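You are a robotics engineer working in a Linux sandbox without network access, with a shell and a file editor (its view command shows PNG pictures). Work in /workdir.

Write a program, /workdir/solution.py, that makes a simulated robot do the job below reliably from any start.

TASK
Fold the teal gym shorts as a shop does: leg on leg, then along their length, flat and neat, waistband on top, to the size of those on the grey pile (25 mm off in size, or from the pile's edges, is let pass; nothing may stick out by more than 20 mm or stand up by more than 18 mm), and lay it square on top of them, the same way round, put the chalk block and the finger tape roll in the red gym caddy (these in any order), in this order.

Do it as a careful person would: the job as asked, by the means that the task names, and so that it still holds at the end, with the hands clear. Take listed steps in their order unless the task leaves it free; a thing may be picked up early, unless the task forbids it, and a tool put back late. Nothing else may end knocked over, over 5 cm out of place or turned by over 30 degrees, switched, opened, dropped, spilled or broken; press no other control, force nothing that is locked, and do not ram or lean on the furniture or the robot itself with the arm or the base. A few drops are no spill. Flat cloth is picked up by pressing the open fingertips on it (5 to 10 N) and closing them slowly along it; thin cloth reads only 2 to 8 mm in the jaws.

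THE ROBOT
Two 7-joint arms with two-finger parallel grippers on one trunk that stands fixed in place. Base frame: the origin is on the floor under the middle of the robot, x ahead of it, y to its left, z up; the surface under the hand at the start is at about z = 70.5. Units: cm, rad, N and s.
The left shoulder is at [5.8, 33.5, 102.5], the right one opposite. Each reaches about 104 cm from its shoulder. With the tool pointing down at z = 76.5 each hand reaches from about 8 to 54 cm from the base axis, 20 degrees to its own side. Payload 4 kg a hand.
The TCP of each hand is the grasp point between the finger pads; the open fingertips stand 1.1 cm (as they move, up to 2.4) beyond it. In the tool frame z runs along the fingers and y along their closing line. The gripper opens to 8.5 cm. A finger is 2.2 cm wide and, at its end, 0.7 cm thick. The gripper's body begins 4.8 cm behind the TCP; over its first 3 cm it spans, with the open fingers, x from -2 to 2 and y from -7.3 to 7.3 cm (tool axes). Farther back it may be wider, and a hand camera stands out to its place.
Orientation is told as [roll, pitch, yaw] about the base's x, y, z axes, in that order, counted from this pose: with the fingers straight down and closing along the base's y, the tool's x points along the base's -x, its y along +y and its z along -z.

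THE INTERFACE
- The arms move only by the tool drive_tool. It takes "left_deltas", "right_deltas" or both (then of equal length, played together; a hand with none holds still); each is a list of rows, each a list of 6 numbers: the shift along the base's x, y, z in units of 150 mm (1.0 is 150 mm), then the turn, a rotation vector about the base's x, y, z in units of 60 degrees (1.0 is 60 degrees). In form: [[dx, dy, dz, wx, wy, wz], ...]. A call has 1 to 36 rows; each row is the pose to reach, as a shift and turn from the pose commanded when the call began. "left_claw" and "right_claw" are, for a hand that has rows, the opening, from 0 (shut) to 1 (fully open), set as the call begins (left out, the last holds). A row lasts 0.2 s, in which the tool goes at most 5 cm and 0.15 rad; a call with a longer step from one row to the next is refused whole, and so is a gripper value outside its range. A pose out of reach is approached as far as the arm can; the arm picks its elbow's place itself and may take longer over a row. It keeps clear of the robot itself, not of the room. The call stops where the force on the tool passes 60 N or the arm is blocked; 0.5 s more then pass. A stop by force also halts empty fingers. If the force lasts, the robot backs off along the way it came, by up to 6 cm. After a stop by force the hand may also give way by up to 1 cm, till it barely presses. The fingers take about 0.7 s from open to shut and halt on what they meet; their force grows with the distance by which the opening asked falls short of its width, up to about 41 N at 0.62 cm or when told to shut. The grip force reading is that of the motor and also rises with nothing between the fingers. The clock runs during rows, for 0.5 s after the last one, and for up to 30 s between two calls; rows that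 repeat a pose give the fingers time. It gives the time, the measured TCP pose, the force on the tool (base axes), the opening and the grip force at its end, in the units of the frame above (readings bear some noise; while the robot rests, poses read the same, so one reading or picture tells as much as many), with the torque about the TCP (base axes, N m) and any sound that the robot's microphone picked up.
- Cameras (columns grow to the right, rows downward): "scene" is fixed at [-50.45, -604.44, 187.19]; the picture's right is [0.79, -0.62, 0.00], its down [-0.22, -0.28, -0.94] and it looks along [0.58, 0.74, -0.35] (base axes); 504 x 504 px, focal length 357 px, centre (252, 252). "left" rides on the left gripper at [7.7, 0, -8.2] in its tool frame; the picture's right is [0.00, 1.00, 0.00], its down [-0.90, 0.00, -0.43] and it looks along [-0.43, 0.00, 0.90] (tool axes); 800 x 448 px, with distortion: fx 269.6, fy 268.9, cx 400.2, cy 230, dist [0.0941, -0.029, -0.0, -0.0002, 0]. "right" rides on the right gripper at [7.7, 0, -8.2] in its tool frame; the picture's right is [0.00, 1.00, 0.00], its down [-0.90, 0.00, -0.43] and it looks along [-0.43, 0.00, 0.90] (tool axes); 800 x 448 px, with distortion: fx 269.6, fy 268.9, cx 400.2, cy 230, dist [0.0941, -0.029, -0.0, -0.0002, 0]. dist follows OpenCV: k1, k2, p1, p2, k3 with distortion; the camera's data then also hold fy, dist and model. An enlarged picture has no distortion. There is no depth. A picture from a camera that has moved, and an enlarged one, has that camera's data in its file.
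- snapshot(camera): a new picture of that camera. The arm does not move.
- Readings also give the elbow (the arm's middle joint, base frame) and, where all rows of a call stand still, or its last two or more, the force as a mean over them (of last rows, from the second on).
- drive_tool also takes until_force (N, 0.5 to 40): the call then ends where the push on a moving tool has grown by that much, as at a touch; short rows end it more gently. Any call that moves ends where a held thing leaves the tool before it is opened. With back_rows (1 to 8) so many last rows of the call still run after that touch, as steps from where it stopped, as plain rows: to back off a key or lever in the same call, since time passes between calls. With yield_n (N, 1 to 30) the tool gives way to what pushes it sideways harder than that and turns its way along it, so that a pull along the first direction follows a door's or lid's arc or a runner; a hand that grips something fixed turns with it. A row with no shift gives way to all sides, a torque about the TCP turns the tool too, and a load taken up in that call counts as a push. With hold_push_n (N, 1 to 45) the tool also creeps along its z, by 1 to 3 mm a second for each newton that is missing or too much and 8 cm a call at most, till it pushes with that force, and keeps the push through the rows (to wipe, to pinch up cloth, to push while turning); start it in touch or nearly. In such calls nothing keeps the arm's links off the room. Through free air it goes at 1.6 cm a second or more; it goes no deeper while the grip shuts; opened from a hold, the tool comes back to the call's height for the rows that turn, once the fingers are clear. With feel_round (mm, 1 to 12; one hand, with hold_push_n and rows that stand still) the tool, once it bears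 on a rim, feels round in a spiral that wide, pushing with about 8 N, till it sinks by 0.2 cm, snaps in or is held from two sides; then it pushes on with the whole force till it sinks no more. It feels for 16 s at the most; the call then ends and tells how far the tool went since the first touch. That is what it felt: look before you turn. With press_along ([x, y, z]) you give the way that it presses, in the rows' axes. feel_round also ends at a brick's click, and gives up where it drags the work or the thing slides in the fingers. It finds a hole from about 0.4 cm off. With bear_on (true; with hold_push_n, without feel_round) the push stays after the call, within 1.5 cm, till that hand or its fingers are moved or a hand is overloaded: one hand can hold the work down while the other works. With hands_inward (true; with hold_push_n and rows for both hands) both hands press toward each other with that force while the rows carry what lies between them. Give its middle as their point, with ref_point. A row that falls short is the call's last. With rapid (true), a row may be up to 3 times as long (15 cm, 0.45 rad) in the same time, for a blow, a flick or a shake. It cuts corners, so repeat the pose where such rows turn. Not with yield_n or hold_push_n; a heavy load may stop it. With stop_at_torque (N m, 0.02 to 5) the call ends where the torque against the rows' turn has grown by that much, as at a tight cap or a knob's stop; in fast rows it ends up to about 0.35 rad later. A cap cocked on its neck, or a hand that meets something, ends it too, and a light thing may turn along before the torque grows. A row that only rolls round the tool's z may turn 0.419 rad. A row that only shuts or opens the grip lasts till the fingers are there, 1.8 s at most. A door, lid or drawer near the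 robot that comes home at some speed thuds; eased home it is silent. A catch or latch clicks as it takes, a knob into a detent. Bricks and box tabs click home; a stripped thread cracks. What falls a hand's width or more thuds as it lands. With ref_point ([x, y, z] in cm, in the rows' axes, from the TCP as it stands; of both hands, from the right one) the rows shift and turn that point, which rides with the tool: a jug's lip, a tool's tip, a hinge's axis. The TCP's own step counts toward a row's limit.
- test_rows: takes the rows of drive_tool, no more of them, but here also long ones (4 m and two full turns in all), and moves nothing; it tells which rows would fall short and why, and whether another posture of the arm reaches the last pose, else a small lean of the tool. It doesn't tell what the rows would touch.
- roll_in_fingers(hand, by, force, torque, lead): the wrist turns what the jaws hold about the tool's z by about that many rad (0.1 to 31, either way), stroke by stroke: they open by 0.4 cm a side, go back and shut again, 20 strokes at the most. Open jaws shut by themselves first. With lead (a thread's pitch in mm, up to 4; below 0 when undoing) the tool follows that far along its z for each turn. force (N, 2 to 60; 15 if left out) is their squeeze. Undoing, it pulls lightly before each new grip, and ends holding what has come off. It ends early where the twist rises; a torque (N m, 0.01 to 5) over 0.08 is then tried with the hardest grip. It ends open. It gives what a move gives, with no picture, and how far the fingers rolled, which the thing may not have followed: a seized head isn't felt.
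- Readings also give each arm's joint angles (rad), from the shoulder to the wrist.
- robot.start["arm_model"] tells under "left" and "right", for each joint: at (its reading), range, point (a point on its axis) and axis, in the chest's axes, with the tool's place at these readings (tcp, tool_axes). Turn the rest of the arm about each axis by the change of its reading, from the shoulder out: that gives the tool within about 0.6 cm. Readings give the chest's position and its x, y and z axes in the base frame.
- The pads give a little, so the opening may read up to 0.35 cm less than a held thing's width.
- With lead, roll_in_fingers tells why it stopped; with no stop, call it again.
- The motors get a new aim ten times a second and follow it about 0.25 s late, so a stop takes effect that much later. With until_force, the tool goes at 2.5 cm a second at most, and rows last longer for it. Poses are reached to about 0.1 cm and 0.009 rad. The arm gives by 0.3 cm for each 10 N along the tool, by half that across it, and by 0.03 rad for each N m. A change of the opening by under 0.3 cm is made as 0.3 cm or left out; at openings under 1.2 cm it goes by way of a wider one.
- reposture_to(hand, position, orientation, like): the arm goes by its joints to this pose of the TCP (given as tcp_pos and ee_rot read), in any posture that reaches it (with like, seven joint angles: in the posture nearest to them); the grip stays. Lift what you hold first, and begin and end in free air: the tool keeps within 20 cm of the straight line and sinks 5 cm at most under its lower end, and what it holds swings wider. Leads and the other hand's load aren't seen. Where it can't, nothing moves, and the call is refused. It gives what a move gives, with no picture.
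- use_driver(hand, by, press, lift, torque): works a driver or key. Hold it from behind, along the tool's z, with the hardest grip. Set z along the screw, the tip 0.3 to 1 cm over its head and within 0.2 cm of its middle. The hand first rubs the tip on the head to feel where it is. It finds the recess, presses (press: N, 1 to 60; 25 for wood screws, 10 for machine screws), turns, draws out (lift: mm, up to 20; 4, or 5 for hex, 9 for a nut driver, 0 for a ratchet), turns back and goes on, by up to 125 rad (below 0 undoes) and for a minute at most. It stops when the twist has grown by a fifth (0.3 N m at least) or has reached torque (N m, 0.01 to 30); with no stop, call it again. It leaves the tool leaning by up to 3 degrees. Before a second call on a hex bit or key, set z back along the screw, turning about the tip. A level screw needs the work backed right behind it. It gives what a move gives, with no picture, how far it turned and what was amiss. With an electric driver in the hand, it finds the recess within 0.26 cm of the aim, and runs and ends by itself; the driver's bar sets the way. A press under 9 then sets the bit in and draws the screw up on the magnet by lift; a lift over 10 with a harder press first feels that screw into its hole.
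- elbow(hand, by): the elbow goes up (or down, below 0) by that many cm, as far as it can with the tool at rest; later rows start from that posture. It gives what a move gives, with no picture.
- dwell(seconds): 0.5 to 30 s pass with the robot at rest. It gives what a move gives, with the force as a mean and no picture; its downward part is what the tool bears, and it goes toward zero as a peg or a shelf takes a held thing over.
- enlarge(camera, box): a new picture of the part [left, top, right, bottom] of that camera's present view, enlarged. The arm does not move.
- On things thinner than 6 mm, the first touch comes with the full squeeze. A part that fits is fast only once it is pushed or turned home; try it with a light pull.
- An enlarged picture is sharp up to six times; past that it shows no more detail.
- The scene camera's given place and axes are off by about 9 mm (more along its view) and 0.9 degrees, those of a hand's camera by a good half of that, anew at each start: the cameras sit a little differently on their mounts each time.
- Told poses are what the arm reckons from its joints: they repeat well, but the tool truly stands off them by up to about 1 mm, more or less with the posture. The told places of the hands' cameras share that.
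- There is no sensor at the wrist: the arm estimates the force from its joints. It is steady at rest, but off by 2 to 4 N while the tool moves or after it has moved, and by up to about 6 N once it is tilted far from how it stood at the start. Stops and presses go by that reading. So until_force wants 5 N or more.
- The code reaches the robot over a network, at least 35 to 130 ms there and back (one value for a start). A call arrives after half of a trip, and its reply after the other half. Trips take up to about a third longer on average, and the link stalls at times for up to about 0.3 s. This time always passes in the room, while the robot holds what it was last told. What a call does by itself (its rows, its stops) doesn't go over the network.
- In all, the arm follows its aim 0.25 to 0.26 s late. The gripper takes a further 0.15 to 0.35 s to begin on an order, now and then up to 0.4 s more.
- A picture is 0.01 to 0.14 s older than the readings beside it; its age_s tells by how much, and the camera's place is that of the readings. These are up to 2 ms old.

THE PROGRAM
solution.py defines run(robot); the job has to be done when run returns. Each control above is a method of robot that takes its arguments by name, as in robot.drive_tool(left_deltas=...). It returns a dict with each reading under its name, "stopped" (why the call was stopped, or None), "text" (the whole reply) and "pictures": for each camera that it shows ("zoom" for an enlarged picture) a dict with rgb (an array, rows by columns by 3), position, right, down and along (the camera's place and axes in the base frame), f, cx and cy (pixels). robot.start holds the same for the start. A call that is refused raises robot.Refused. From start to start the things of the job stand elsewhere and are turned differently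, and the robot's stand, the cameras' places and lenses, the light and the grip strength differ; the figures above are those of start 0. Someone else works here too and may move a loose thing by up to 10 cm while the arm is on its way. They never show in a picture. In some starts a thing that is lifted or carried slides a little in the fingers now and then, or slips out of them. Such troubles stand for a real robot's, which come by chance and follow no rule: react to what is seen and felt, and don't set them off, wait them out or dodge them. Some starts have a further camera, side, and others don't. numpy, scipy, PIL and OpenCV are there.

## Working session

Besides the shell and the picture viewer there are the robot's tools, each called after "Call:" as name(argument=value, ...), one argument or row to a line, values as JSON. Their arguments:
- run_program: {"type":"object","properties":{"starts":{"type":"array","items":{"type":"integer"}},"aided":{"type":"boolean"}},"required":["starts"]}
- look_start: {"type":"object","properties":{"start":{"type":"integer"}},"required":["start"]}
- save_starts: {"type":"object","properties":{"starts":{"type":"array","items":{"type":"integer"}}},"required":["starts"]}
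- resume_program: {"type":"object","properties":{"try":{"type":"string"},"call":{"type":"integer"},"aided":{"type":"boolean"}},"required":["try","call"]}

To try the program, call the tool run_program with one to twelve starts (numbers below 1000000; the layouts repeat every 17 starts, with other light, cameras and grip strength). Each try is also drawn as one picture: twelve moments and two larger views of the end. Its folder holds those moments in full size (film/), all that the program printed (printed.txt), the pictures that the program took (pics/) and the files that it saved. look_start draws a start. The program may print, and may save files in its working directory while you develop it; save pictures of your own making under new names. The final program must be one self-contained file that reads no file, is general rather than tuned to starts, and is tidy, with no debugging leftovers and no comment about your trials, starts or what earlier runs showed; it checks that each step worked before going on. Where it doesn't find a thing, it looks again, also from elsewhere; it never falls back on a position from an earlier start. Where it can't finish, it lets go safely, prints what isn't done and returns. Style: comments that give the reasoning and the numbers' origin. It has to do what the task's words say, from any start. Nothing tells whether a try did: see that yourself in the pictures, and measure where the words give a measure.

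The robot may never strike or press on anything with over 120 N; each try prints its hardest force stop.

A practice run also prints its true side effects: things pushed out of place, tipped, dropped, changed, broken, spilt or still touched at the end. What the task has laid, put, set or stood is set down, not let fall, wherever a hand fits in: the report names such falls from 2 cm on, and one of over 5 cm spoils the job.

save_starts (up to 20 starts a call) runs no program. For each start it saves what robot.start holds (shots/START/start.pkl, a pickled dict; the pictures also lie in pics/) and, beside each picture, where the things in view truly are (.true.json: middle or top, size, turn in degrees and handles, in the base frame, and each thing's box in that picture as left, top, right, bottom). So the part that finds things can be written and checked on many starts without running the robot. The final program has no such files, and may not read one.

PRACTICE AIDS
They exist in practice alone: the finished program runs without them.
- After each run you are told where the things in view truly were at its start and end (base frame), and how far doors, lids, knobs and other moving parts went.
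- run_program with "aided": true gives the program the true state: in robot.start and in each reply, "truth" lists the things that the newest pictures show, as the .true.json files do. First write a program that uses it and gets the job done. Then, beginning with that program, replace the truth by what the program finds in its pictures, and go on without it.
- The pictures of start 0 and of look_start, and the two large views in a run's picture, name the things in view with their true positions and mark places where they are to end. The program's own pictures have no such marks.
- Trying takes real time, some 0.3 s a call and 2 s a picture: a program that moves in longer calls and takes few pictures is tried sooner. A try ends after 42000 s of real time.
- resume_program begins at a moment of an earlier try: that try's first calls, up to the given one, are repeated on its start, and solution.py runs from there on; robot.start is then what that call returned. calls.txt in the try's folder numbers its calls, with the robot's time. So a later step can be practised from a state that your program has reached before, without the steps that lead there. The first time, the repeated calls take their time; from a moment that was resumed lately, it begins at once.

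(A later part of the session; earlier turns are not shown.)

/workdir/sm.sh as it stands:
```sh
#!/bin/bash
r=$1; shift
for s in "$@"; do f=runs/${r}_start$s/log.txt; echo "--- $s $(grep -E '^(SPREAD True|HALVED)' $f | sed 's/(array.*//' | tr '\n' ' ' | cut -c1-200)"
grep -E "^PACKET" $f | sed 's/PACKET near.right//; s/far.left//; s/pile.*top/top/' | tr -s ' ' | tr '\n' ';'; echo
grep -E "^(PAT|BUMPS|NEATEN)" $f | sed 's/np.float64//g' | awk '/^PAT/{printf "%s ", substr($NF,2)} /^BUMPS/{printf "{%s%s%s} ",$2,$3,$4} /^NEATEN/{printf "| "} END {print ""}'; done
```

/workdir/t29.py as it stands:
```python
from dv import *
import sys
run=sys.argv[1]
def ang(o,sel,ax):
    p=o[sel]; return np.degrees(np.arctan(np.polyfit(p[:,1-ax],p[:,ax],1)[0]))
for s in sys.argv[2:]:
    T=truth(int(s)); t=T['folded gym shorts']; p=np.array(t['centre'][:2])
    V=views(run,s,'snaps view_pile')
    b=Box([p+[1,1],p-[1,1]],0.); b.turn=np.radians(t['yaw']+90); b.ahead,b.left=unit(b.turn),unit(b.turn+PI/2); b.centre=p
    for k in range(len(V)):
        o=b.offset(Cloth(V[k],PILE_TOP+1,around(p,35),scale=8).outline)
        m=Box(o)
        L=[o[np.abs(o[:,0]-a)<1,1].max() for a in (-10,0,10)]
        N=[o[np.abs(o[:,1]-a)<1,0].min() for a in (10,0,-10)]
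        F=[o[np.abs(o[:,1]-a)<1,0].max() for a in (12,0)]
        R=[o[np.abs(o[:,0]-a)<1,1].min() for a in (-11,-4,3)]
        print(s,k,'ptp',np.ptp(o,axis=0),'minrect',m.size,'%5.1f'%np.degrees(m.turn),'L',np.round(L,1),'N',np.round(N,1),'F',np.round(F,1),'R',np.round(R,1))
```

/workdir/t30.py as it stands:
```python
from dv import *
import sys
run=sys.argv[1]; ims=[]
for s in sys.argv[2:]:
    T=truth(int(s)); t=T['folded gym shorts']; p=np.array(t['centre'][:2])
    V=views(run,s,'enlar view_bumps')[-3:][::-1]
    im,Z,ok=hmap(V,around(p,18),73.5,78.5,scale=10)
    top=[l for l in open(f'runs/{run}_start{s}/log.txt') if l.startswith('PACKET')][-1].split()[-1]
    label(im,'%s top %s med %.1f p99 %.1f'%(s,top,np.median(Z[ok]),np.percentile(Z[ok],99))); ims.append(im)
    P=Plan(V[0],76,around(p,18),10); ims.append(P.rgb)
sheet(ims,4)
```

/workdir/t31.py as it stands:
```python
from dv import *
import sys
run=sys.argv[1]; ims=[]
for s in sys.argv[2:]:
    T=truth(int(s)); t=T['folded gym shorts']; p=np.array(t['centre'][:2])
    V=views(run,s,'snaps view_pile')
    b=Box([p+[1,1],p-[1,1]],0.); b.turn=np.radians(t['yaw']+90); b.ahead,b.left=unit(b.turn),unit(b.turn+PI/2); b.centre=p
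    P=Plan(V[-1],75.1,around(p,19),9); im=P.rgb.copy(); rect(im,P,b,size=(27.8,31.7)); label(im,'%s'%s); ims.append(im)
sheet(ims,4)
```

Call:
run_program(
  starts=[120,121,122,124,125,127,128,129,133,136,140,143],
  aided=true,
)

```text
start 120: the program ran to its end; ended at 311 s after 197 calls; force stops 0; side effects: none; picture: runs/030_start120/film.png
truly, at the start (base frame, cm): teal gym shorts middle [45.5, -12.3, 74.0], its own corners (two of the hem, then the upper outer ends) [[50.4, -13.4, 70.6], [49.9, -1.6, 70.6], [38.8, -0.4, 71.0], [36.5, -15.2, 70.7]], the middle of its top edge [43.4, -4.6, 70.6], 18% lying open; chalk block middle [61.1, 36.4, 72.0], turned -104.0 degrees; red gym caddy top [62.3, 21.2, 70.9], turned -92.0 degrees; finger tape roll middle [60.8, 46.0, 71.7], turned -97.0 degrees; gym caddy middle [62.3, 21.2, 72.7], turned -92.0 degrees; coffee pad middle [65.0, -47.5, 72.3], turned 0.0 degrees; folded gym shorts middle [37.2, 34.0, 73.3], turned -89.0 degrees; coffee pad middle [65.0, -47.5, 71.1], turned 0.0 degrees; folded gym shorts middle [36.4, 33.8, 71.7], turned -91.0 degrees; linen tray middle [37.6, 34.5, 71.1], turned -90.0 degrees; coffee mill crank middle [54.0, -63.7, 90.3], turned to 0.0 degrees (shut 0.0, open 360.0); coffee mill middle [54.0, -57.0, 78.8], turned -90.0 degrees; coffee dripper middle [75.7, -52.8, 86.4], turned 170.0 degrees
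truly, at the end (base frame, cm): teal gym shorts middle [35.8, 36.0, 75.0], its own corners (two of the hem, then the upper outer ends) [[42.2, 20.3, 74.3], [44.6, 23.0, 75.0], [51.0, 32.2, 74.7], [49.1, 33.2, 75.6]], the middle of its top edge [49.6, 50.2, 75.7], 31% lying open; chalk block middle [61.9, 17.2, 72.4], turned -90.0 degrees; red gym caddy top [62.3, 21.2, 70.9], turned -92.0 degrees; finger tape roll middle [62.3, 24.8, 72.1], turned -98.0 degrees; gym caddy middle [62.3, 21.2, 72.7], turned -92.0 degrees; folded gym shorts middle [37.3, 34.0, 73.3], turned -89.0 degrees; folded gym shorts middle [36.4, 33.8, 71.7], turned -91.0 degrees; linen tray middle [37.6, 34.6, 71.1], turned -90.0 degrees
truly, parts that move: coffee mill crank turns from 0 (shut) to 360 (open) degrees: 0 at the start, 0 to 0 on the way, 0 at the end; coffee mill drawer slides from 0 (shut) to 75 (open) mm: 0 at the start, 0 to 0 on the way, 0 at the end
Trying again: the chalk block has moved
The job is done.

start 121: the program ran to its end; ended at 302 s after 187 calls; force stops 0; side effects: none; picture: runs/030_start121/film.png
truly, at the start (base frame, cm): teal gym shorts middle [50.5, -12.3, 74.0], its own corners (two of the hem, then the upper outer ends) [[55.4, -13.4, 70.6], [54.9, -1.6, 70.6], [43.8, -0.4, 71.0], [41.5, -15.2, 70.7]], the middle of its top edge [48.4, -4.6, 70.6], 18% lying open; chalk block middle [68.6, 36.6, 72.0], turned -72.0 degrees; red gym caddy top [66.7, 22.4, 70.9], turned -89.0 degrees; finger tape roll middle [67.3, 45.8, 71.7], turned -69.0 degrees; folded gym shorts middle [41.0, 36.4, 73.3], turned -90.0 degrees; gym caddy middle [66.7, 22.4, 72.7], turned -89.0 degrees; folded gym shorts middle [40.2, 36.3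, 71.7], turned -92.0 degrees; linen tray middle [41.4, 37.0, 71.1], turned -91.0 degrees; coffee pad middle [70.0, -47.5, 72.3], turned 0.0 degrees
truly, at the end (base frame, cm): teal gym shorts middle [39.8, 38.4, 75.1], its own corners (two of the hem, then the upper outer ends) [[45.2, 25.3, 74.3], [49.6, 22.6, 74.4], [53.6, 33.1, 74.5], [52.4, 36.3, 76.2]], the middle of its top edge [53.5, 52.1, 74.9], 31% lying open; chalk block middle [66.6, 18.1, 72.4], turned -89.0 degrees; red gym caddy top [66.7, 22.4, 70.9], turned -89.0 degrees; finger tape roll middle [66.5, 25.6, 72.1], turned -69.0 degrees; gym caddy middle [66.7, 22.4, 72.7], turned -89.0 degrees; folded gym shorts middle [41.1, 36.4, 73.3], turned -90.0 degrees; folded gym shorts middle [40.3, 36.3, 71.7], turned -92.0 degrees; linen tray middle [41.5, 37.0, 71.1], turned -91.0 degrees
truly, parts that move: coffee mill drawer slides from 0 (shut) to 75 (open) mm: 0 at the start, 0 to 0 on the way, 0 at the end
The job is done.

start 122: the program ran to its end; ended at 371 s after 247 calls; force stops 0; side effects: none; picture: runs/030_start122/film.png
truly, at the start (base frame, cm): teal gym shorts middle [45.5, 2.7, 74.0], its own corners (two of the hem, then the upper outer ends) [[50.4, 1.6, 70.6], [49.9, 13.4, 70.6], [38.8, 14.6, 71.0], [36.5, -0.2, 70.7]], the middle of its top edge [43.4, 10.4, 70.6], 18% lying open; chalk block middle [64.7, 52.0, 72.0], turned -122.0 degrees; red gym caddy top [63.2, 36.5, 70.9], turned -90.0 degrees; finger tape roll middle [61.6, 62.8, 71.7], turned -107.0 degrees; gym caddy middle [63.2, 36.5, 72.7], turned -90.0 degrees; folded gym shorts middle [37.8, 47.5, 73.3], turned -90.0 degrees; folded gym shorts middle [37.0, 47.4, 71.7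], turned -93.0 degrees; linen tray middle [38.2, 48.0, 71.1], turned -92.0 degrees; coffee pad middle [65.0, -32.5, 72.3], turned 0.0 degrees; coffee pad middle [65.0, -32.5, 71.1], turned 0.0 degrees; coffee mill middle [54.0, -42.0, 78.8], turned -90.0 degrees; coffee mill drawer middle [51.8, -42.0, 73.7], slid to 0.0 (shut 0.0, open 7.5); coffee mill crank middle [54.0, -48.7, 90.3], turned to 0.0 degrees (shut 0.0, open 360.0)
truly, at the end (base frame, cm): teal gym shorts middle [37.2, 49.0, 75.0], its own corners (two of the hem, then the upper outer ends) [[41.4, 36.9, 74.2], [44.0, 32.8, 74.0], [51.8, 43.4, 74.8], [50.7, 46.2, 75.6]], the middle of its top edge [51.7, 62.2, 74.8], 31% lying open; chalk block middle [62.8, 32.2, 72.4], turned -90.0 degrees; red gym caddy top [63.2, 36.5, 70.9], turned -90.0 degrees; finger tape roll middle [63.0, 39.7, 72.1], turned -107.0 degrees; gym caddy middle [63.2, 36.5, 72.7], turned -90.0 degrees; folded gym shorts middle [37.8, 47.5, 73.3], turned -90.0 degrees; folded gym shorts middle [37.0, 47.5, 71.7], turned -93.0 degrees; linen tray middle [38.2, 48.1, 71.1], turned -92.0 degrees
truly, parts that move: coffee mill drawer slides from 0 (shut) to 75 (open) mm: 0 at the start, 0 to 0 on the way, 0 at the end; coffee mill crank turns from 0 (shut) to 360 (open) degrees: 0 at the start, 0 to 0 on the way, 0 at the end
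The job is done.

start 124: the program ran to its end; ended at 314 s after 204 calls; force stops 0; side effects: none; picture: runs/030_start124/film.png
truly, at the start (base frame, cm): teal gym shorts middle [50.5, -2.3, 74.0], its own corners (two of the hem, then the upper outer ends) [[55.4, -3.4, 70.6], [54.9, 8.4, 70.6], [43.8, 9.6, 71.0], [41.5, -5.2, 70.7]], the middle of its top edge [48.4, 5.4, 70.6], 18% lying open; chalk block middle [69.8, 45.3, 72.0], turned -108.0 degrees; red gym caddy top [67.9, 31.3, 70.9], turned -92.0 degrees; finger tape roll middle [68.5, 53.5, 71.7], turned -92.0 degrees; folded gym shorts middle [42.7, 41.4, 73.3], turned -93.0 degrees; folded gym shorts middle [41.8, 41.8, 71.7], turned -96.0 degrees; linen tray middle [43.1, 41.9, 71.1], turned -95.0 degrees; gym caddy middle [67.9, 31.3, 72.7], turned -92.0 degrees; coffee mill crank middle [59.0, -53.7, 90.3], turned to 0.0 degrees (shut 0.0, open 360.0); coffee pad middle [70.0, -37.5, 72.3], turned 0.0 degrees; coffee mill middle [59.0, -47.0, 78.8], turned -90.0 degrees; coffee pad middle [70.0, -37.5, 71.1], turned 0.0 degrees; coffee mill drawer middle [56.8, -47.0, 73.7], slid to 0.0 (shut 0.0, open 7.5); coffee dripper middle [80.7, -42.8, 86.4], turned 170.0 degrees
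truly, at the end (base frame, cm): teal gym shorts middle [41.9, 43.1, 75.0], its own corners (two of the hem, then the upper outer ends) [[45.6, 28.9, 74.3], [50.3, 27.1, 73.7], [56.8, 37.5, 73.8], [55.3, 38.2, 75.6]], the middle of its top edge [57.3, 55.7, 75.5], 31% lying open; chalk block middle [67.6, 27.3, 72.4], turned -90.0 degrees; red gym caddy top [67.9, 31.3, 70.9], turned -92.0 degrees; finger tape roll middle [67.8, 34.7, 72.1], turned -93.0 degrees; gym caddy middle [67.9, 31.3, 72.7], turned -92.0 degrees; folded gym shorts middle [42.7, 41.4, 73.3], turned -93.0 degrees; folded gym shorts middle [41.8, 41.8, 71.7], turned -96.0 degrees; linen tray middle [43.1, 41.9, 71.1], turned -95.0 degrees
truly, parts that move: coffee mill crank turns from 0 (shut) to 360 (open) degrees: 0 at the start, 0 to 0 on the way, 0 at the end; coffee mill drawer slides from 0 (shut) to 75 (open) mm: 0 at the start, 0 to 0 on the way, 0 at the end
The job is done.

start 125: the program ran to its end; ended at 333 s after 217 calls; force stops 0; side effects: none; picture: runs/030_start125/film.png
truly, at the start (base frame, cm): teal gym shorts middle [45.5, -7.3, 74.0], its own corners (two of the hem, then the upper outer ends) [[50.4, -8.4, 70.6], [49.9, 3.4, 70.6], [38.8, 4.6, 71.0], [36.5, -10.2, 70.7]], the middle of its top edge [43.4, 0.4, 70.6], 18% lying open; chalk block middle [60.4, 41.7, 72.0], turned -59.0 degrees; red gym caddy top [62.3, 26.5, 70.9], turned -90.0 degrees; finger tape roll middle [62.9, 51.8, 71.7], turned -82.0 degrees; folded gym shorts middle [37.4, 38.7, 73.3], turned -88.0 degrees; gym caddy middle [62.3, 26.5, 72.7], turned -90.0 degrees; folded gym shorts middle [36.6, 38.5, 71.7], turned -90.0 degrees; linen tray middle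 [37.8, 39.2, 71.1], turned -89.0 degrees; coffee pad middle [65.0, -42.5, 72.3], turned 0.0 degrees; coffee pad middle [65.0, -42.5, 71.1], turned 0.0 degrees; coffee dripper middle [75.7, -47.8, 86.4], turned 170.0 degrees; coffee mill crank middle [54.0, -58.7, 90.3], turned to 0.0 degrees (shut 0.0, open 360.0)
truly, at the end (base frame, cm): teal gym shorts middle [36.3, 40.5, 75.1], its own corners (two of the hem, then the upper outer ends) [[41.9, 25.9, 74.3], [45.4, 27.4, 74.5], [51.3, 37.3, 74.4], [49.7, 37.8, 75.5]], the middle of its top edge [49.3, 55.1, 75.5], 31% lying open; chalk block middle [62.1, 22.3, 72.4], turned -90.0 degrees; red gym caddy top [62.4, 26.5, 70.9], turned -90.0 degrees; finger tape roll middle [62.2, 30.2, 72.1], turned -82.0 degrees; gym caddy middle [62.4, 26.5, 72.7], turned -90.0 degrees; folded gym shorts middle [37.4, 38.7, 73.3], turned -88.0 degrees; folded gym shorts middle [36.7, 38.5, 71.7], turned -90.0 degrees; linen tray middle [37.8, 39.2, 71.1], turned -89.0 degrees
truly, parts that move: coffee mill crank turns from 0 (shut) to 360 (open) degrees: 0 at the start, 0 to 0 on the way, 0 at the end; coffee mill drawer slides from 0 (shut) to 75 (open) mm: 0 at the start, 0 to 0 on the way, 0 at the end
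Trying again: the fingers have missed the chalk block
The job is done.

start 127: the program ran to its end; ended at 295 s after 187 calls; force stops 0; side effects: none; picture: runs/030_start127/film.png
truly, at the start (base frame, cm): teal gym shorts middle [45.5, -7.3, 74.0], its own corners (two of the hem, then the upper outer ends) [[50.4, -8.4, 70.6], [49.9, 3.4, 70.6], [38.8, 4.6, 71.0], [36.5, -10.2, 70.7]], the middle of its top edge [43.4, 0.4, 70.6], 18% lying open; chalk block middle [64.3, 42.4, 72.0], turned -98.0 degrees; red gym caddy top [60.3, 27.0, 70.9], turned -89.0 degrees; finger tape roll middle [61.5, 53.6, 71.7], turned -105.0 degrees; gym caddy middle [60.3, 27.0, 72.7], turned -89.0 degrees; folded gym shorts middle [36.2, 38.8, 73.3], turned -91.0 degrees; folded gym shorts middle [35.4, 38.7, 71.7], turned -93.0 degrees; linen tray middle [36.6, 39.3, 71.1], turned -92.0 degrees; coffee pad middle [65.0, -42.5, 72.3], turned 0.0 degrees; coffee pad middle [65.0, -42.5, 71.1], turned 0.0 degrees; coffee dripper middle [75.7, -47.8, 86.4], turned 170.0 degrees; coffee mill crank middle [54.0, -58.7, 90.3], turned to 0.0 degrees (shut 0.0, open 360.0); coffee mill middle [54.0, -52.0, 78.8], turned -90.0 degrees; coffee mill drawer middle [51.8, -52.0, 73.7], slid to 0.0 (shut 0.0, open 7.5)
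truly, at the end (base frame, cm): teal gym shorts middle [34.4, 40.9, 75.0], its own corners (two of the hem, then the upper outer ends) [[39.8, 25.1, 74.3], [41.5, 26.0, 74.6], [49.5, 37.1, 74.2], [47.8, 37.3, 75.5]], the middle of its top edge [49.0, 54.5, 75.5], 31% lying open; chalk block middle [60.1, 23.0, 72.4], turned -89.0 degrees; red gym caddy top [60.3, 27.0, 70.9], turned -89.0 degrees; finger tape roll middle [60.2, 30.4, 72.1], turned -107.0 degrees; gym caddy middle [60.3, 27.0, 72.7], turned -89.0 degrees; folded gym shorts middle [36.2, 38.8, 73.3], turned -91.0 degrees; folded gym shorts middle [35.4, 38.7, 71.7], turned -93.0 degrees; linen tray middle [36.6, 39.3, 71.1], turned -92.0 degrees
truly, parts that move: coffee mill crank turns from 0 (shut) to 360 (open) degrees: 0 at the start, 0 to 0 on the way, 0 at the end; coffee mill drawer slides from 0 (shut) to 75 (open) mm: 0 at the start, 0 to 0 on the way, 0 at the end
The job is done.

start 128: the program ran to its end; ended at 385 s after 244 calls; force stops 0; side effects: none; picture: runs/030_start128/film.png
truly, at the start (base frame, cm): teal gym shorts middle [50.5, -7.3, 74.0], its own corners (two of the hem, then the upper outer ends) [[55.4, -8.4, 70.6], [54.9, 3.4, 70.6], [43.8, 4.6, 71.0], [41.5, -10.2, 70.7]], the middle of its top edge [48.4, 0.4, 70.6], 18% lying open; chalk block middle [69.2, 42.3, 72.0], turned -85.0 degrees; red gym caddy top [68.2, 26.5, 70.9], turned -90.0 degrees; finger tape roll middle [66.4, 51.6, 71.7], turned -90.0 degrees; folded gym shorts middle [42.7, 33.2, 73.3], turned -96.0 degrees; folded gym shorts middle [42.0, 33.9, 71.7], turned -98.0 degrees; linen tray middle [43.1, 33.7, 71.1], turned -97.0 degrees; gym caddy middle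 [68.2, 26.5, 72.7], turned -90.0 degrees; coffee mill crank middle [59.0, -58.7, 90.3], turned to 0.0 degrees (shut 0.0, open 360.0); coffee pad middle [70.0, -42.5, 72.3], turned 0.0 degrees; coffee mill middle [59.0, -52.0, 78.8], turned -90.0 degrees; coffee pad middle [70.0, -42.5, 71.1], turned 0.0 degrees; coffee mill drawer middle [56.8, -52.0, 73.7], slid to 0.0 (shut 0.0, open 7.5); coffee dripper middle [80.7, -47.8, 86.4], turned 170.0 degrees
truly, at the end (base frame, cm): teal gym shorts middle [41.7, 35.9, 75.2], its own corners (two of the hem, then the upper outer ends) [[44.8, 22.3, 74.3], [47.6, 18.0, 74.2], [55.9, 30.5, 74.5], [53.7, 31.1, 76.0]], the middle of its top edge [56.9, 48.3, 75.6], 31% lying open; chalk block middle [67.8, 22.2, 72.4], turned -91.0 degrees; red gym caddy top [68.2, 26.5, 70.9], turned -90.0 degrees; finger tape roll middle [67.9, 29.9, 72.1], turned -90.0 degrees; gym caddy middle [68.2, 26.5, 72.7], turned -90.0 degrees; folded gym shorts middle [42.8, 33.2, 73.3], turned -96.0 degrees; folded gym shorts middle [42.0, 33.9, 71.7], turned -98.0 degrees; linen tray middle [43.2, 33.7, 71.1], turned -97.0 degrees
truly, parts that move: coffee mill crank turns from 0 (shut) to 360 (open) degrees: 0 at the start, 0 to 0 on the way, 0 at the end; coffee mill drawer slides from 0 (shut) to 75 (open) mm: 0 at the start, 0 to 0 on the way, 0 at the end
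The job is done.

start 129: the program ran to its end; ended at 379 s after 246 calls; force stops 0; side effects: none; picture: runs/030_start129/film.png
truly, at the start (base frame, cm): teal gym shorts middle [50.5, -12.3, 74.0], its own corners (two of the hem, then the upper outer ends) [[55.4, -13.4, 70.6], [54.9, -1.6, 70.6], [43.8, -0.4, 71.0], [41.5, -15.2, 70.7]], the middle of its top edge [48.4, -4.6, 70.6], 18% lying open; chalk block middle [68.9, 34.5, 72.0], turned -77.0 degrees; red gym caddy top [67.3, 19.7, 70.9], turned -84.0 degrees; finger tape roll middle [63.6, 46.2, 71.7], turned -99.0 degrees; gym caddy middle [67.3, 19.7, 72.7], turned -84.0 degrees; folded gym shorts middle [41.7, 34.9, 73.3], turned -88.0 degrees; linen tray middle [42.0, 35.5, 71.1], turned -90.0 degrees; folded gym shorts middle [40.9, 34.7, 71.7], turned -91.0 degrees; coffee mill middle [59.0, -57.0, 78.8], turned -90.0 degrees; coffee mill crank middle [59.0, -63.7, 90.3], turned to 0.0 degrees (shut 0.0, open 360.0); coffee pad middle [70.0, -47.5, 72.3], turned 0.0 degrees; coffee mill drawer middle [56.8, -57.0, 73.7], slid to 0.0 (shut 0.0, open 7.5); coffee pad middle [70.0, -47.5, 71.1], turned 0.0 degrees
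truly, at the end (base frame, cm): teal gym shorts middle [40.4, 36.5, 75.1], its own corners (two of the hem, then the upper outer ends) [[44.5, 23.7, 74.3], [48.8, 21.2, 74.7], [55.4, 32.0, 74.4], [53.4, 33.0, 75.7]], the middle of its top edge [54.5, 50.5, 75.2], 31% lying open; chalk block middle [67.7, 15.6, 72.4], turned -83.0 degrees; red gym caddy top [67.3, 19.6, 70.9], turned -84.0 degrees; finger tape roll middle [66.7, 23.1, 72.1], turned -100.0 degrees; gym caddy middle [67.3, 19.6, 72.7], turned -84.0 degrees; folded gym shorts middle [41.8, 35.0, 73.3], turned -88.0 degrees; folded gym shorts middle [41.0, 34.8, 71.7], turned -91.0 degrees; linen tray middle [42.1, 35.5, 71.1], turned -90.0 degrees
truly, parts that move: coffee mill crank turns from 0 (shut) to 360 (open) degrees: 0 at the start, 0 to 0 on the way, 0 at the end; coffee mill drawer slides from 0 (shut) to 75 (open) mm: 0 at the start, 0 to 0 on the way, 0 at the end
The job is done.

start 133: the program ran to its end; ended at 360 s after 239 calls; force stops 0; side effects: none; picture: runs/030_start133/film.png
truly, at the start (base frame, cm): teal gym shorts middle [55.5, -12.3, 74.0], its own corners (two of the hem, then the upper outer ends) [[60.4, -13.4, 70.6], [59.9, -1.6, 70.6], [48.8, -0.4, 71.0], [46.5, -15.2, 70.7]], the middle of its top edge [53.4, -4.6, 70.6], 18% lying open; chalk block middle [70.8, 35.3, 72.0], turned -88.0 degrees; red gym caddy top [73.2, 21.5, 70.9], turned -90.0 degrees; finger tape roll middle [74.2, 43.3, 71.7], turned -110.0 degrees; folded gym shorts middle [47.5, 36.2, 73.3], turned -96.0 degrees; folded gym shorts middle [46.8, 36.9, 71.7], turned -98.0 degrees; linen tray middle [48.0, 36.7, 71.1], turned -97.0 degrees; coffee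 mill middle [64.0, -57.0, 78.8], turned -90.0 degrees; coffee mill drawer middle [61.8, -57.0, 73.7], slid to 0.0 (shut 0.0, open 7.5); coffee mill crank middle [64.0, -63.7, 90.3], turned to 0.0 degrees (shut 0.0, open 360.0)
truly, at the end (base frame, cm): teal gym shorts middle [46.3, 38.6, 75.1], its own corners (two of the hem, then the upper outer ends) [[49.9, 25.2, 74.3], [53.6, 22.6, 74.2], [59.5, 32.5, 74.7], [58.6, 34.0, 75.8]], the middle of its top edge [61.4, 51.3, 75.2], 30% lying open; chalk block middle [73.0, 17.4, 72.4], turned -90.0 degrees; red gym caddy top [73.2, 21.5, 70.9], turned -90.0 degrees; finger tape roll middle [73.2, 25.1, 72.1], turned -109.0 degrees; gym caddy middle [73.2, 21.5, 72.7], turned -90.0 degrees; folded gym shorts middle [47.6, 36.2, 73.3], turned -96.0 degrees; folded gym shorts middle [46.8, 36.9, 71.7], turned -98.0 degrees; linen tray middle [48.0, 36.7, 71.1], turned -97.0 degrees
truly, parts that move: coffee mill drawer slides from 0 (shut) to 75 (open) mm: 0 at the start, 0 to 0 on the way, 0 at the end; coffee mill crank turns from 0 (shut) to 360 (open) degrees: 0 at the start, 0 to 0 on the way, 0 at the end
The job is done.

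start 136: the program ran to its end; ended at 340 s after 217 calls; force stops 0; side effects: none; picture: runs/030_start136/film.png
truly, at the start (base frame, cm): teal gym shorts middle [55.5, -17.3, 74.0], its own corners (two of the hem, then the upper outer ends) [[60.4, -18.4, 70.6], [59.9, -6.6, 70.6], [48.8, -5.4, 71.0], [46.5, -20.2, 70.7]], the middle of its top edge [53.4, -9.6, 70.6], 18% lying open; chalk block middle [73.6, 32.1, 72.0], turned -81.0 degrees; red gym caddy top [73.2, 16.5, 70.9], turned -90.0 degrees; finger tape roll middle [73.0, 43.3, 71.7], turned -83.0 degrees; folded gym shorts middle [49.6, 31.5, 73.3], turned -88.0 degrees; folded gym shorts middle [48.8, 31.3, 71.7], turned -91.0 degrees; linen tray middle [49.9, 32.1, 71.1], turned -90.0 degrees
truly, at the end (base frame, cm): teal gym shorts middle [48.6, 33.5, 75.0], its own corners (two of the hem, then the upper outer ends) [[53.2, 20.8, 74.4], [56.0, 17.6, 74.2], [64.1, 29.6, 74.6], [61.5, 30.7, 75.7]], the middle of its top edge [62.9, 47.9, 75.3], 32% lying open; chalk block middle [72.8, 12.5, 72.4], turned -90.0 degrees; red gym caddy top [73.2, 16.5, 70.9], turned -90.0 degrees; finger tape roll middle [72.9, 20.1, 72.1], turned -84.0 degrees; gym caddy middle [73.2, 16.5, 72.7], turned -90.0 degrees; folded gym shorts middle [49.6, 31.5, 73.3], turned -89.0 degrees; folded gym shorts middle [48.8, 31.3, 71.7], turned -91.0 degrees; linen tray middle [50.0, 32.1, 71.1], turned -90.0 degrees
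truly, parts that move: coffee mill drawer slides from 0 (shut) to 75 (open) mm: 0 at the start, 0 to 0 on the way, 0 at the end; coffee mill crank turns from 0 (shut) to 360 (open) degrees: 0 at the start, 0 to 0 on the way, 0 at the end
The job is done.

start 140: the program ran to its end; ended at 374 s after 242 calls; force stops 0; side effects: none; picture: runs/030_start140/film.png
truly, at the start (base frame, cm): teal gym shorts middle [55.5, -2.3, 74.0], its own corners (two of the hem, then the upper outer ends) [[60.4, -3.4, 70.6], [59.9, 8.4, 70.6], [48.8, 9.6, 71.0], [46.5, -5.2, 70.7]], the middle of its top edge [53.4, 5.4, 70.6], 18% lying open; chalk block middle [70.7, 43.8, 72.0], turned -81.0 degrees; red gym caddy top [72.3, 28.6, 70.9], turned -93.0 degrees; finger tape roll middle [72.4, 53.3, 71.7], turned -79.0 degrees; coffee mill crank middle [64.0, -53.7, 90.3], turned to 0.0 degrees (shut 0.0, open 360.0); coffee mill middle [64.0, -47.0, 78.8], turned -90.0 degrees; coffee mill drawer middle [61.8, -47.0, 73.7], slid to 0.0 (shut 0.0, open 7.5); folded gym shorts middle [47.8, 43.5, 73.3], turned -89.0 degrees; coffee pad middle [75.0, -37.5, 72.3], turned 0.0 degrees; gym caddy middle [72.3, 28.6, 72.7], turned -93.0 degrees; folded gym shorts middle [47.0, 43.2, 71.7], turned -91.0 degrees; linen tray middle [48.2, 44.0, 71.1], turned -90.0 degrees; coffee pad middle [75.0, -37.5, 71.1], turned 0.0 degrees; coffee dripper middle [85.7, -42.8, 86.4], turned 170.0 degrees
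truly, at the end (base frame, cm): teal gym shorts middle [46.6, 44.5, 75.0], its own corners (two of the hem, then the upper outer ends) [[51.8, 31.7, 74.3], [55.5, 32.4, 74.3], [60.8, 39.5, 74.6], [59.8, 43.0, 76.3]], the middle of its top edge [59.7, 58.6, 74.6], 30% lying open; chalk block middle [71.8, 24.5, 72.4], turned -93.0 degrees; red gym caddy top [72.3, 28.6, 70.9], turned -93.0 degrees; finger tape roll middle [72.2, 32.1, 72.1], turned -79.0 degrees; gym caddy middle [72.3, 28.6, 72.7], turned -93.0 degrees; folded gym shorts middle [47.9, 43.5, 73.3], turned -89.0 degrees; folded gym shorts middle [47.1, 43.2, 71.7], turned -91.0 degrees; linen tray middle [48.2, 44.0, 71.1], turned -90.0 degrees
truly, parts that move: coffee mill crank turns from 0 (shut) to 360 (open) degrees: 0 at the start, 0 to 0 on the way, 0 at the end; coffee mill drawer slides from 0 (shut) to 75 (open) mm: 0 at the start, 0 to 0 on the way, 0 at the end
The job is done.

start 143: the program ran to its end; ended at 302 s after 188 calls; force stops 0; side effects: none; picture: runs/030_start143/film.png
truly, at the start (base frame, cm): teal gym shorts middle [55.2, 4.5, 74.0], its own corners (two of the hem, then the upper outer ends) [[60.0, 3.5, 70.6], [59.3, 15.2, 70.6], [48.2, 16.2, 71.0], [46.2, 1.4, 70.7]], the middle of its top edge [52.9, 12.1, 70.6], 18% lying open; chalk block middle [71.1, 45.6, 72.0], turned -78.0 degrees; red gym caddy top [72.8, 31.7, 70.9], turned -92.0 degrees; finger tape roll middle [72.6, 53.3, 71.7], turned -94.0 degrees; folded gym shorts middle [48.9, 46.7, 73.3], turned -88.0 degrees; gym caddy middle [72.8, 31.7, 72.7], turned -92.0 degrees; linen tray middle [49.2, 47.2, 71.1], turned -89.0 degrees; folded gym shorts middle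 [48.1, 46.5, 71.7], turned -91.0 degrees; coffee pad middle [75.0, -37.5, 72.3], turned 0.0 degrees; coffee mill middle [64.0, -47.0, 78.8], turned -90.0 degrees; coffee pad middle [75.0, -37.5, 71.1], turned 0.0 degrees; coffee mill drawer middle [61.8, -47.0, 73.7], slid to 0.0 (shut 0.0, open 7.5); coffee mill crank middle [64.0, -53.7, 90.3], turned to 0.0 degrees (shut 0.0, open 360.0)
truly, at the end (base frame, cm): teal gym shorts middle [47.2, 48.8, 75.1], its own corners (two of the hem, then the upper outer ends) [[53.0, 37.2, 74.3], [56.6, 34.2, 74.2], [61.2, 43.4, 74.7], [59.9, 46.6, 75.3]], the middle of its top edge [60.9, 62.1, 74.5], 30% lying open; chalk block middle [72.5, 27.6, 72.4], turned -91.0 degrees; red gym caddy top [72.8, 31.7, 70.9], turned -92.0 degrees; finger tape roll middle [72.6, 35.2, 72.1], turned -97.0 degrees; gym caddy middle [72.8, 31.7, 72.7], turned -92.0 degrees; folded gym shorts middle [49.0, 46.7, 73.3], turned -88.0 degrees; folded gym shorts middle [48.2, 46.5, 71.7], turned -91.0 degrees; linen tray middle [49.3, 47.2, 71.1], turned -89.0 degrees
truly, parts that move: coffee mill drawer slides from 0 (shut) to 75 (open) mm: 0 at the start, 0 to 0 on the way, 0 at the end; coffee mill crank turns from 0 (shut) to 360 (open) degrees: 0 at the start, 0 to 0 on the way, 0 at the end
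The job is done.
```

```bash
cd /workdir; S="120 121 122 124 125 127 128 129 133 136 140 143"; for s in $S; do echo "$s $(grep -c '^PAT' runs/030_start$s/log.txt) pats; $(grep -E '^PACKET' runs/030_start$s/log.txt | sed 's/.*size//; s/pile.*top/top/' | tr -s ' ' | tr '\n' ';')"; done; python3 t29.py 030 $S | awk '{a[$1]=$0} END{for(k in a) print a[k]}' | sort;  python3 t31.py 030 $S
```

```text
120 14 pats;  [27.4 28.73] top 79.4; [27.39 31.23] top 79.3; [28.02 31.36] top 77.5;
121 14 pats;  [27.06 28.17] top 79.1; [27.53 30.93] top 78.5; [27.79 31.05] top 77.0;
122 21 pats;  [28.33 30.01] top 78.7; [28.46 31.71] top 78.8; [28.2 31.47] top 77.4;
124 15 pats;  [27.79 29.12] top 79.5; [27.99 30.12] top 79.5; [28.52 30.15] top 77.9;
125 16 pats;  [27.62 29.38] top 79.2; [27.5 31.38] top 79.1; [28.12 31.62] top 77.2;
127 14 pats;  [27.85 29.97] top 78.4; [27.72 31.41] top 78.4; [28.09 31.49] top 77.1;
128 20 pats;  [27.73 29.71] top 78.6; [27.7 31.81] top 78.8; [27.51 31.71] top 77.4;
129 21 pats;  [27.5 29. ] top 79.1; [27.38 30.38] top 78.3; [27.62 30.25] top 77.0;
133 19 pats;  [27.21 29.49] top 78.2; [27.2 30.54] top 78.5; [26.9 30.56] top 77.1;
136 16 pats;  [28.12 29.75] top 78.5; [28. 30.88] top 78.9; [28.5 31.12] top 76.9;
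140 20 pats;  [27.38 28.88] top 79.4; [27.88 30.75] top 79.5; [28.38 30.88] top 77.6;
143 14 pats;  [27.12 29.12] top 79.0; [27.12 30.12] top 79.2; [27.12 30.25] top 77.5;
120 2 ptp [27.71 31.14] minrect [27.55 30.85]   2.7 L [15.2 15.8 16.2] N [-14.1 -13.4 -12.9] F [13.1 13.6] R [-13.  -14.4 -14.9]
121 2 ptp [27.5  30.75] minrect [27.37 30.68]   1.0 L [15.6 15.9 16.1] N [-14.  -13.8 -13.4] F [12.4 13.2] R [-12.2 -13.4 -14.2]
122 2 ptp [28.38 31.12] minrect [28.38 31.12]   0.0 L [14.9 15.5 15.4] N [-13.2 -13.5 -13.9] F [14.  14.1] R [-12.1 -14.6 -15.5]
124 2 ptp [28.26 29.94] minrect [28.25 29.96]   0.1 L [14.5 15.4 15.3] N [-13.8 -13.8 -13.4] F [14.  14.3] R [-12.9 -13.7 -14.6]
125 2 ptp [27.86 31.2 ] minrect [27.38 30.99]   2.3 L [15.3 15.9 16.1] N [-14.  -13.5 -13. ] F [12.8 13.8] R [-13.7 -14.9 -14.7]
127 2 ptp [27.99 31.33] minrect [27.88 31.13]   1.0 L [16.  16.4 16.6] N [-14.7 -14.1 -13.8] F [12.6 13.3] R [-13.6 -14.6 -14.6]
128 2 ptp [27.51 31.63] minrect [27.5  31.64]  -0.1 L [16.7 16.8 17. ] N [-13.8 -14.  -13.5] F [12.8 13.5] R [-12.1 -13.2 -14. ]
129 2 ptp [27.79 30.42] minrect [27.49 30.27]  -1.1 L [15.5 15.4 15.3] N [-13.9 -13.9 -14.3] F [13.5 13.4] R [-12.7 -14.4 -14.7]
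133 2 ptp [27.04 30.42] minrect [26.92 30.51]  -1.1 L [16.1 16.3 16.7] N [-13.7 -14.1 -14. ] F [12.3 12.8] R [-12.7 -13.3 -13.6]
136 2 ptp [28.24 30.96] minrect [28.2  30.92]  -0.4 L [15.5 16.2 16.1] N [-13.9 -13.9 -13.8] F [13.6 14.1] R [-12.  -13.7 -14.8]
140 2 ptp [28.22 30.7 ] minrect [27.54 30.27]   3.8 L [13.9 15.1 15.7] N [-14.2 -13.9 -13.2] F [12.2 13.6] R [-14.  -14.9 -14.7]
143 2 ptp [27.12 30.46] minrect [27.25 30.13]  -2.0 L [16.  16.4 16.1] N [-13.8 -14.1 -14. ] F [12.7 13. ] R [-11.8 -13.5 -13.9]
```

View /workdir/tmp/a.png

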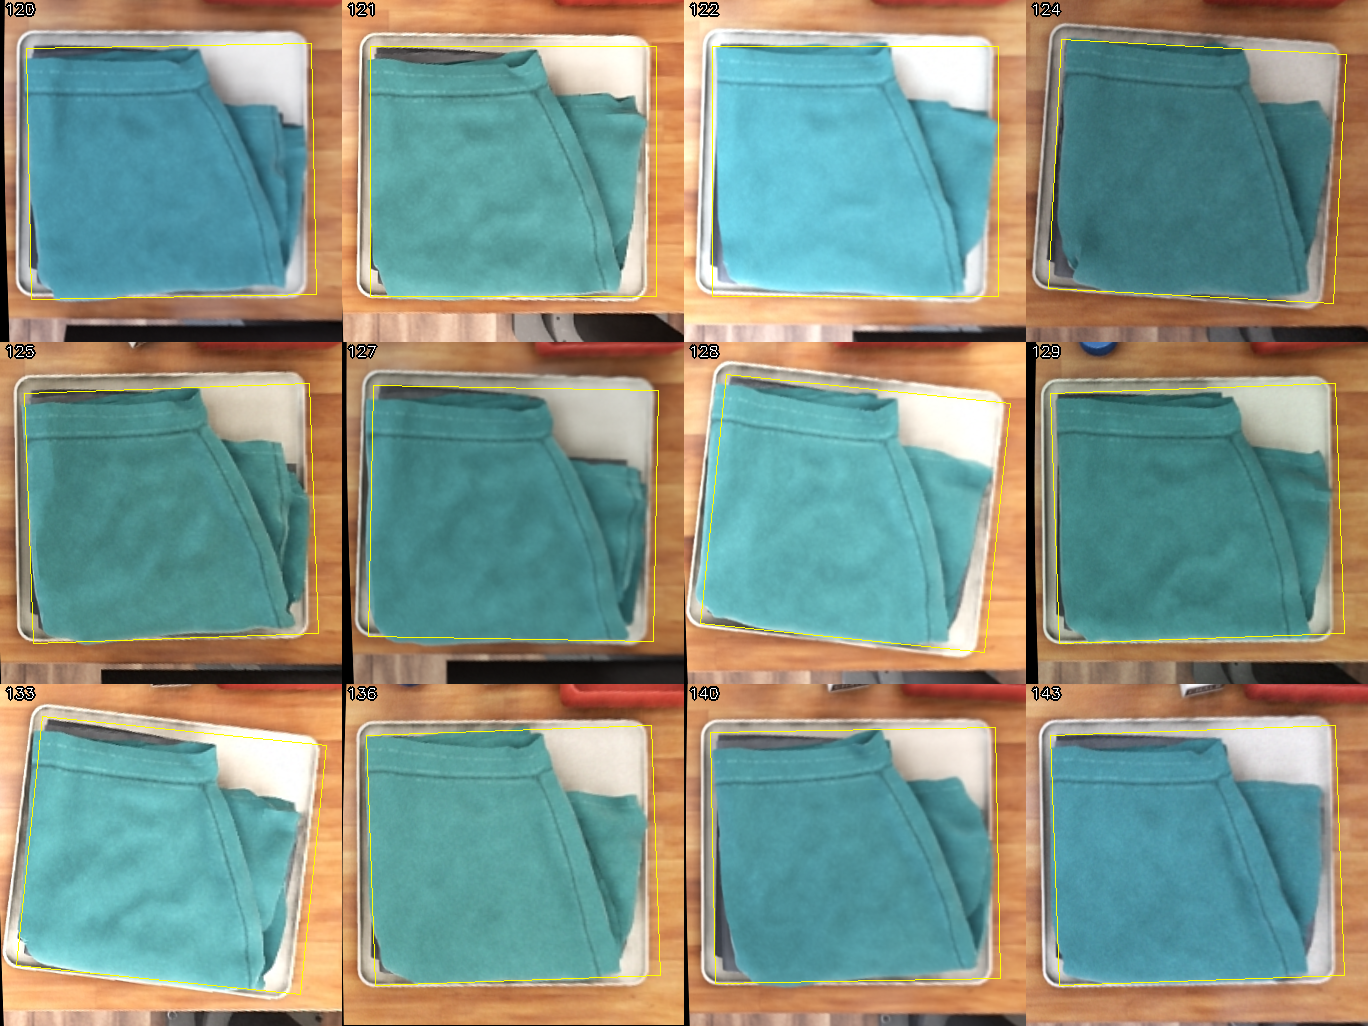

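```bash
cd /workdir && S="120 121 122 124 125 127 128 129 133 136 140 143"; python3 t29.py 030 $S | awk '$2==0' | sed 's/minrect.*L/L/'; ./sm.sh 030 120 124 140 143 122 128 | grep -v -E "^(---| \[)"
```

```text
120 0 ptp [27.6  28.46] L [15.9 16.  15.7] N [-13.7 -13.6 -13.8] F [13.1 13.4] R [-11.8 -12.4 -12.4]
121 0 ptp [27.12 28.12] L [16.3 16.1 15.3] N [-14. -14. -14.] F [12.5 12.6] R [-11.1 -11.9 -11.6]
122 0 ptp [28.5  30.12] L [15.9 15.6 15. ] N [-12.8 -13.5 -14.1] F [14.  13.9] R [-12.  -13.9 -14. ]
124 0 ptp [28.13 28.95] L [16.  15.6 15.1] N [-13.4 -13.7 -13.5] F [14.2 13.7] R [-12.9 -12.5 -11.8]
125 0 ptp [27.97 29.58] L [16.8 15.9 15.7] N [-13.7 -13.8 -14.3] F [13.  13.3] R [-12.  -12.7 -12. ]
127 0 ptp [27.9  29.99] L [16.3 16.1 16.1] N [-14.4 -14.3 -14.6] F [12.6 13.1] R [-12.8 -13.3 -13.3]
128 0 ptp [27.79 29.86] L [17.1 16.3 16.6] N [-13. -14. -14.] F [12.9 13.6] R [-11.7 -12.6 -12.5]
129 0 ptp [28.25 29.48] L [16.  15.4 14.8] N [-13.3 -13.9 -14.6] F [13.6 13. ] R [-12.3 -13.3 -13.5]
133 0 ptp [27.28 29.57] L [16.7 16.1 15.9] N [-13.3 -14.1 -14.4] F [12.5 12.5] R [-12.2 -12.8 -11.7]
136 0 ptp [28.28 29.88] L [16.1 16.2 15.4] N [-13.4 -13.7 -14.2] F [13.8 14. ] R [-12.  -13.2 -13.6]
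140 0 ptp [27.38 29.02] L [15.7 15.6 15.1] N [-13.8 -13.9 -14.2] F [12.5 12.9] R [-12.5 -13.3 -12.8]
143 0 ptp [27.5  29.66] L [16.7 16.3 15.2] N [-13.1 -14.  -14.3] F [12.8 12.7] R [-11.5 -12.5 -12.8]
7.9 7.9 7.7 7.7 7.7 7.7 7.7 7.7 7.7 7.7 7.7 7.7 7.6 7.5 {[((0.8),[1.0,13.0]),} 
8.1 8.2 8.2 8.2 8.2 8.2 8.2 8.2 8.2 8.2 8.2 8.2 7.5 7.5 {[((1.0),[-8.0,11.0]),} 7.9 {[((0.8),[-10.0,-11.0]),} 
8.0 8.1 7.9 7.9 7.9 7.9 7.9 7.9 7.9 7.9 7.9 7.9 7.5 7.6 {[((1.2),[-11.0,-7.0]),} 7.7 7.7 7.7 {[((1.0),[-11.0,-9.0]),} 7.7 7.8 {[((1.0),[-11.0,11.0]),} 7.6 {[((1.0),[-11.0,11.0]),} 
8.1 8.1 8.1 8.0 7.6 7.6 7.6 7.6 7.6 7.6 7.6 7.6 7.2 7.5 {[((0.8),[-3.0,-8.0]),} 
8.0 8.0 8.0 8.0 7.6 7.6 7.6 7.6 7.6 7.6 7.6 7.5 7.3 7.2 {[((1.4),[-3.0,-9.0]),} 7.2 7.2 7.4 {[((1.2),[-3.0,-9.0]),} 7.4 {[((1.4),[-4.0,-9.0]),} 7.4 7.4 7.4 {[((1.4),[-3.0,-9.0]),} 
8.0 8.0 8.0 7.9 7.7 7.7 7.7 7.7 7.7 7.7 7.7 7.6 7.5 7.4 {[((1.2),[-5.0,2.0]),} 7.5 7.3 7.2 {[((1.4),[-7.0,8.0]),} 7.3 7.2 {[((1.0),[-3.0,10.0]),} 7.4 {[((1.0),[-7.0,8.0]),} 
```

```bash
cd /workdir && sed -i 's/im,Z,ok=hmap(V,around(p,18),73.5,78.5,scale=10)/im,Z,ok=hmap(V,around(p,18),73.5,78.5,scale=10,conf=0.12)/' t30.py && python3 t30.py 030 124 140 120 143; for s in 104 107 110 112 114 115 117 118 119 123 126 130; do grep ^PAT runs/029_start$s/log.txt | awk '{printf "%s ", substr($NF,2)} END {print ""}'; done; for s in 121 125 127 129 133 136; do grep ^PAT runs/030_start$s/log.txt | awk '{printf "%s ", substr($NF,2)} END {print ""}'; done; grep -E "^(PAT|BUMPS)" runs/030_start124/log.txt | tail -5 | sed 's/np.float64//g'
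```

```text
7.8 7.8 7.4 7.4 7.4 7.4 7.4 7.3 7.3 7.3 7.2 7.2 7.1 7.0 
8.2 8.2 7.6 7.6 7.6 7.6 7.6 7.6 7.6 7.6 7.6 7.5 7.3 7.3 7.3 7.3 7.2 7.3 7.3 7.2 
8.0 8.0 7.6 7.5 7.5 7.5 7.4 7.3 7.3 7.3 7.3 7.3 7.3 7.4 7.1 7.1 7.1 7.1 7.1 6.9 
8.4 8.4 7.5 7.6 7.5 7.5 7.5 7.5 7.5 7.5 7.1 7.1 6.8 6.8 6.8 
7.9 7.9 7.5 7.5 7.5 7.5 7.5 7.5 7.5 7.5 7.5 7.3 7.3 7.3 6.8 6.8 6.8 6.8 6.7 6.7 6.7 
8.0 8.0 7.6 7.6 7.6 7.6 7.6 7.6 7.6 7.6 7.6 7.5 7.3 7.2 7.2 7.2 
8.4 8.5 8.1 7.5 7.6 7.6 7.6 7.5 7.5 7.5 7.5 7.5 7.3 7.3 
7.4 7.4 7.2 7.1 7.1 7.1 7.1 7.0 7.0 7.0 7.0 6.8 6.8 6.8 6.9 6.8 6.8 6.8 
8.2 8.2 7.8 7.8 7.8 7.8 7.8 7.8 7.8 7.8 7.8 7.8 7.7 7.6 7.5 7.5 
7.5 7.5 7.4 7.4 7.4 7.4 7.4 7.4 7.4 7.4 7.3 7.3 7.2 7.0 7.1 7.1 
7.8 7.8 7.6 7.6 7.6 7.6 7.6 7.6 7.6 7.6 7.6 7.6 7.6 7.5 
8.0 8.0 7.3 7.3 7.0 7.0 7.0 7.0 7.0 7.0 7.0 7.0 7.0 6.7 
7.9 7.9 7.9 7.8 7.7 7.7 7.7 7.4 7.4 7.4 7.4 7.3 7.2 7.0 
8.3 8.2 7.6 7.6 7.6 7.6 7.6 7.6 7.6 7.6 7.6 7.4 7.3 7.1 7.1 7.2 
7.7 7.7 7.6 7.6 7.2 7.2 7.2 7.2 7.2 7.2 7.2 7.2 7.1 7.1 
8.3 8.3 8.2 8.2 7.5 7.3 7.3 7.3 7.3 7.2 7.2 7.2 7.2 7.2 7.1 7.2 7.1 7.0 7.0 7.0 7.0 
8.0 8.0 8.0 8.0 7.4 7.4 7.4 7.4 7.4 7.4 7.4 7.3 7.1 7.2 7.2 7.4 7.1 7.1 7.1 
7.7 7.7 7.6 7.6 7.6 7.6 7.6 7.6 7.6 7.6 7.6 7.4 7.0 6.9 6.9 6.9 
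PAT [-9.1 11.3] 77.5
PAT [-11.4   8. ] 77.5
BUMPS [((1.0), [-8.0, 11.0]), ((0.8), [-10.0, -11.0]), ((0.6), [-2.0, -9.0]), ((0.4), [5.0, -13.0])] top 77.5
PAT [-7.6 11.2] 77.9
BUMPS [((0.8), [-10.0, -11.0]), ((0.8), [-9.0, 11.0]), ((0.6), [2.0, -7.0]), ((0.4), [5.0, -5.0])] top 77.9
```

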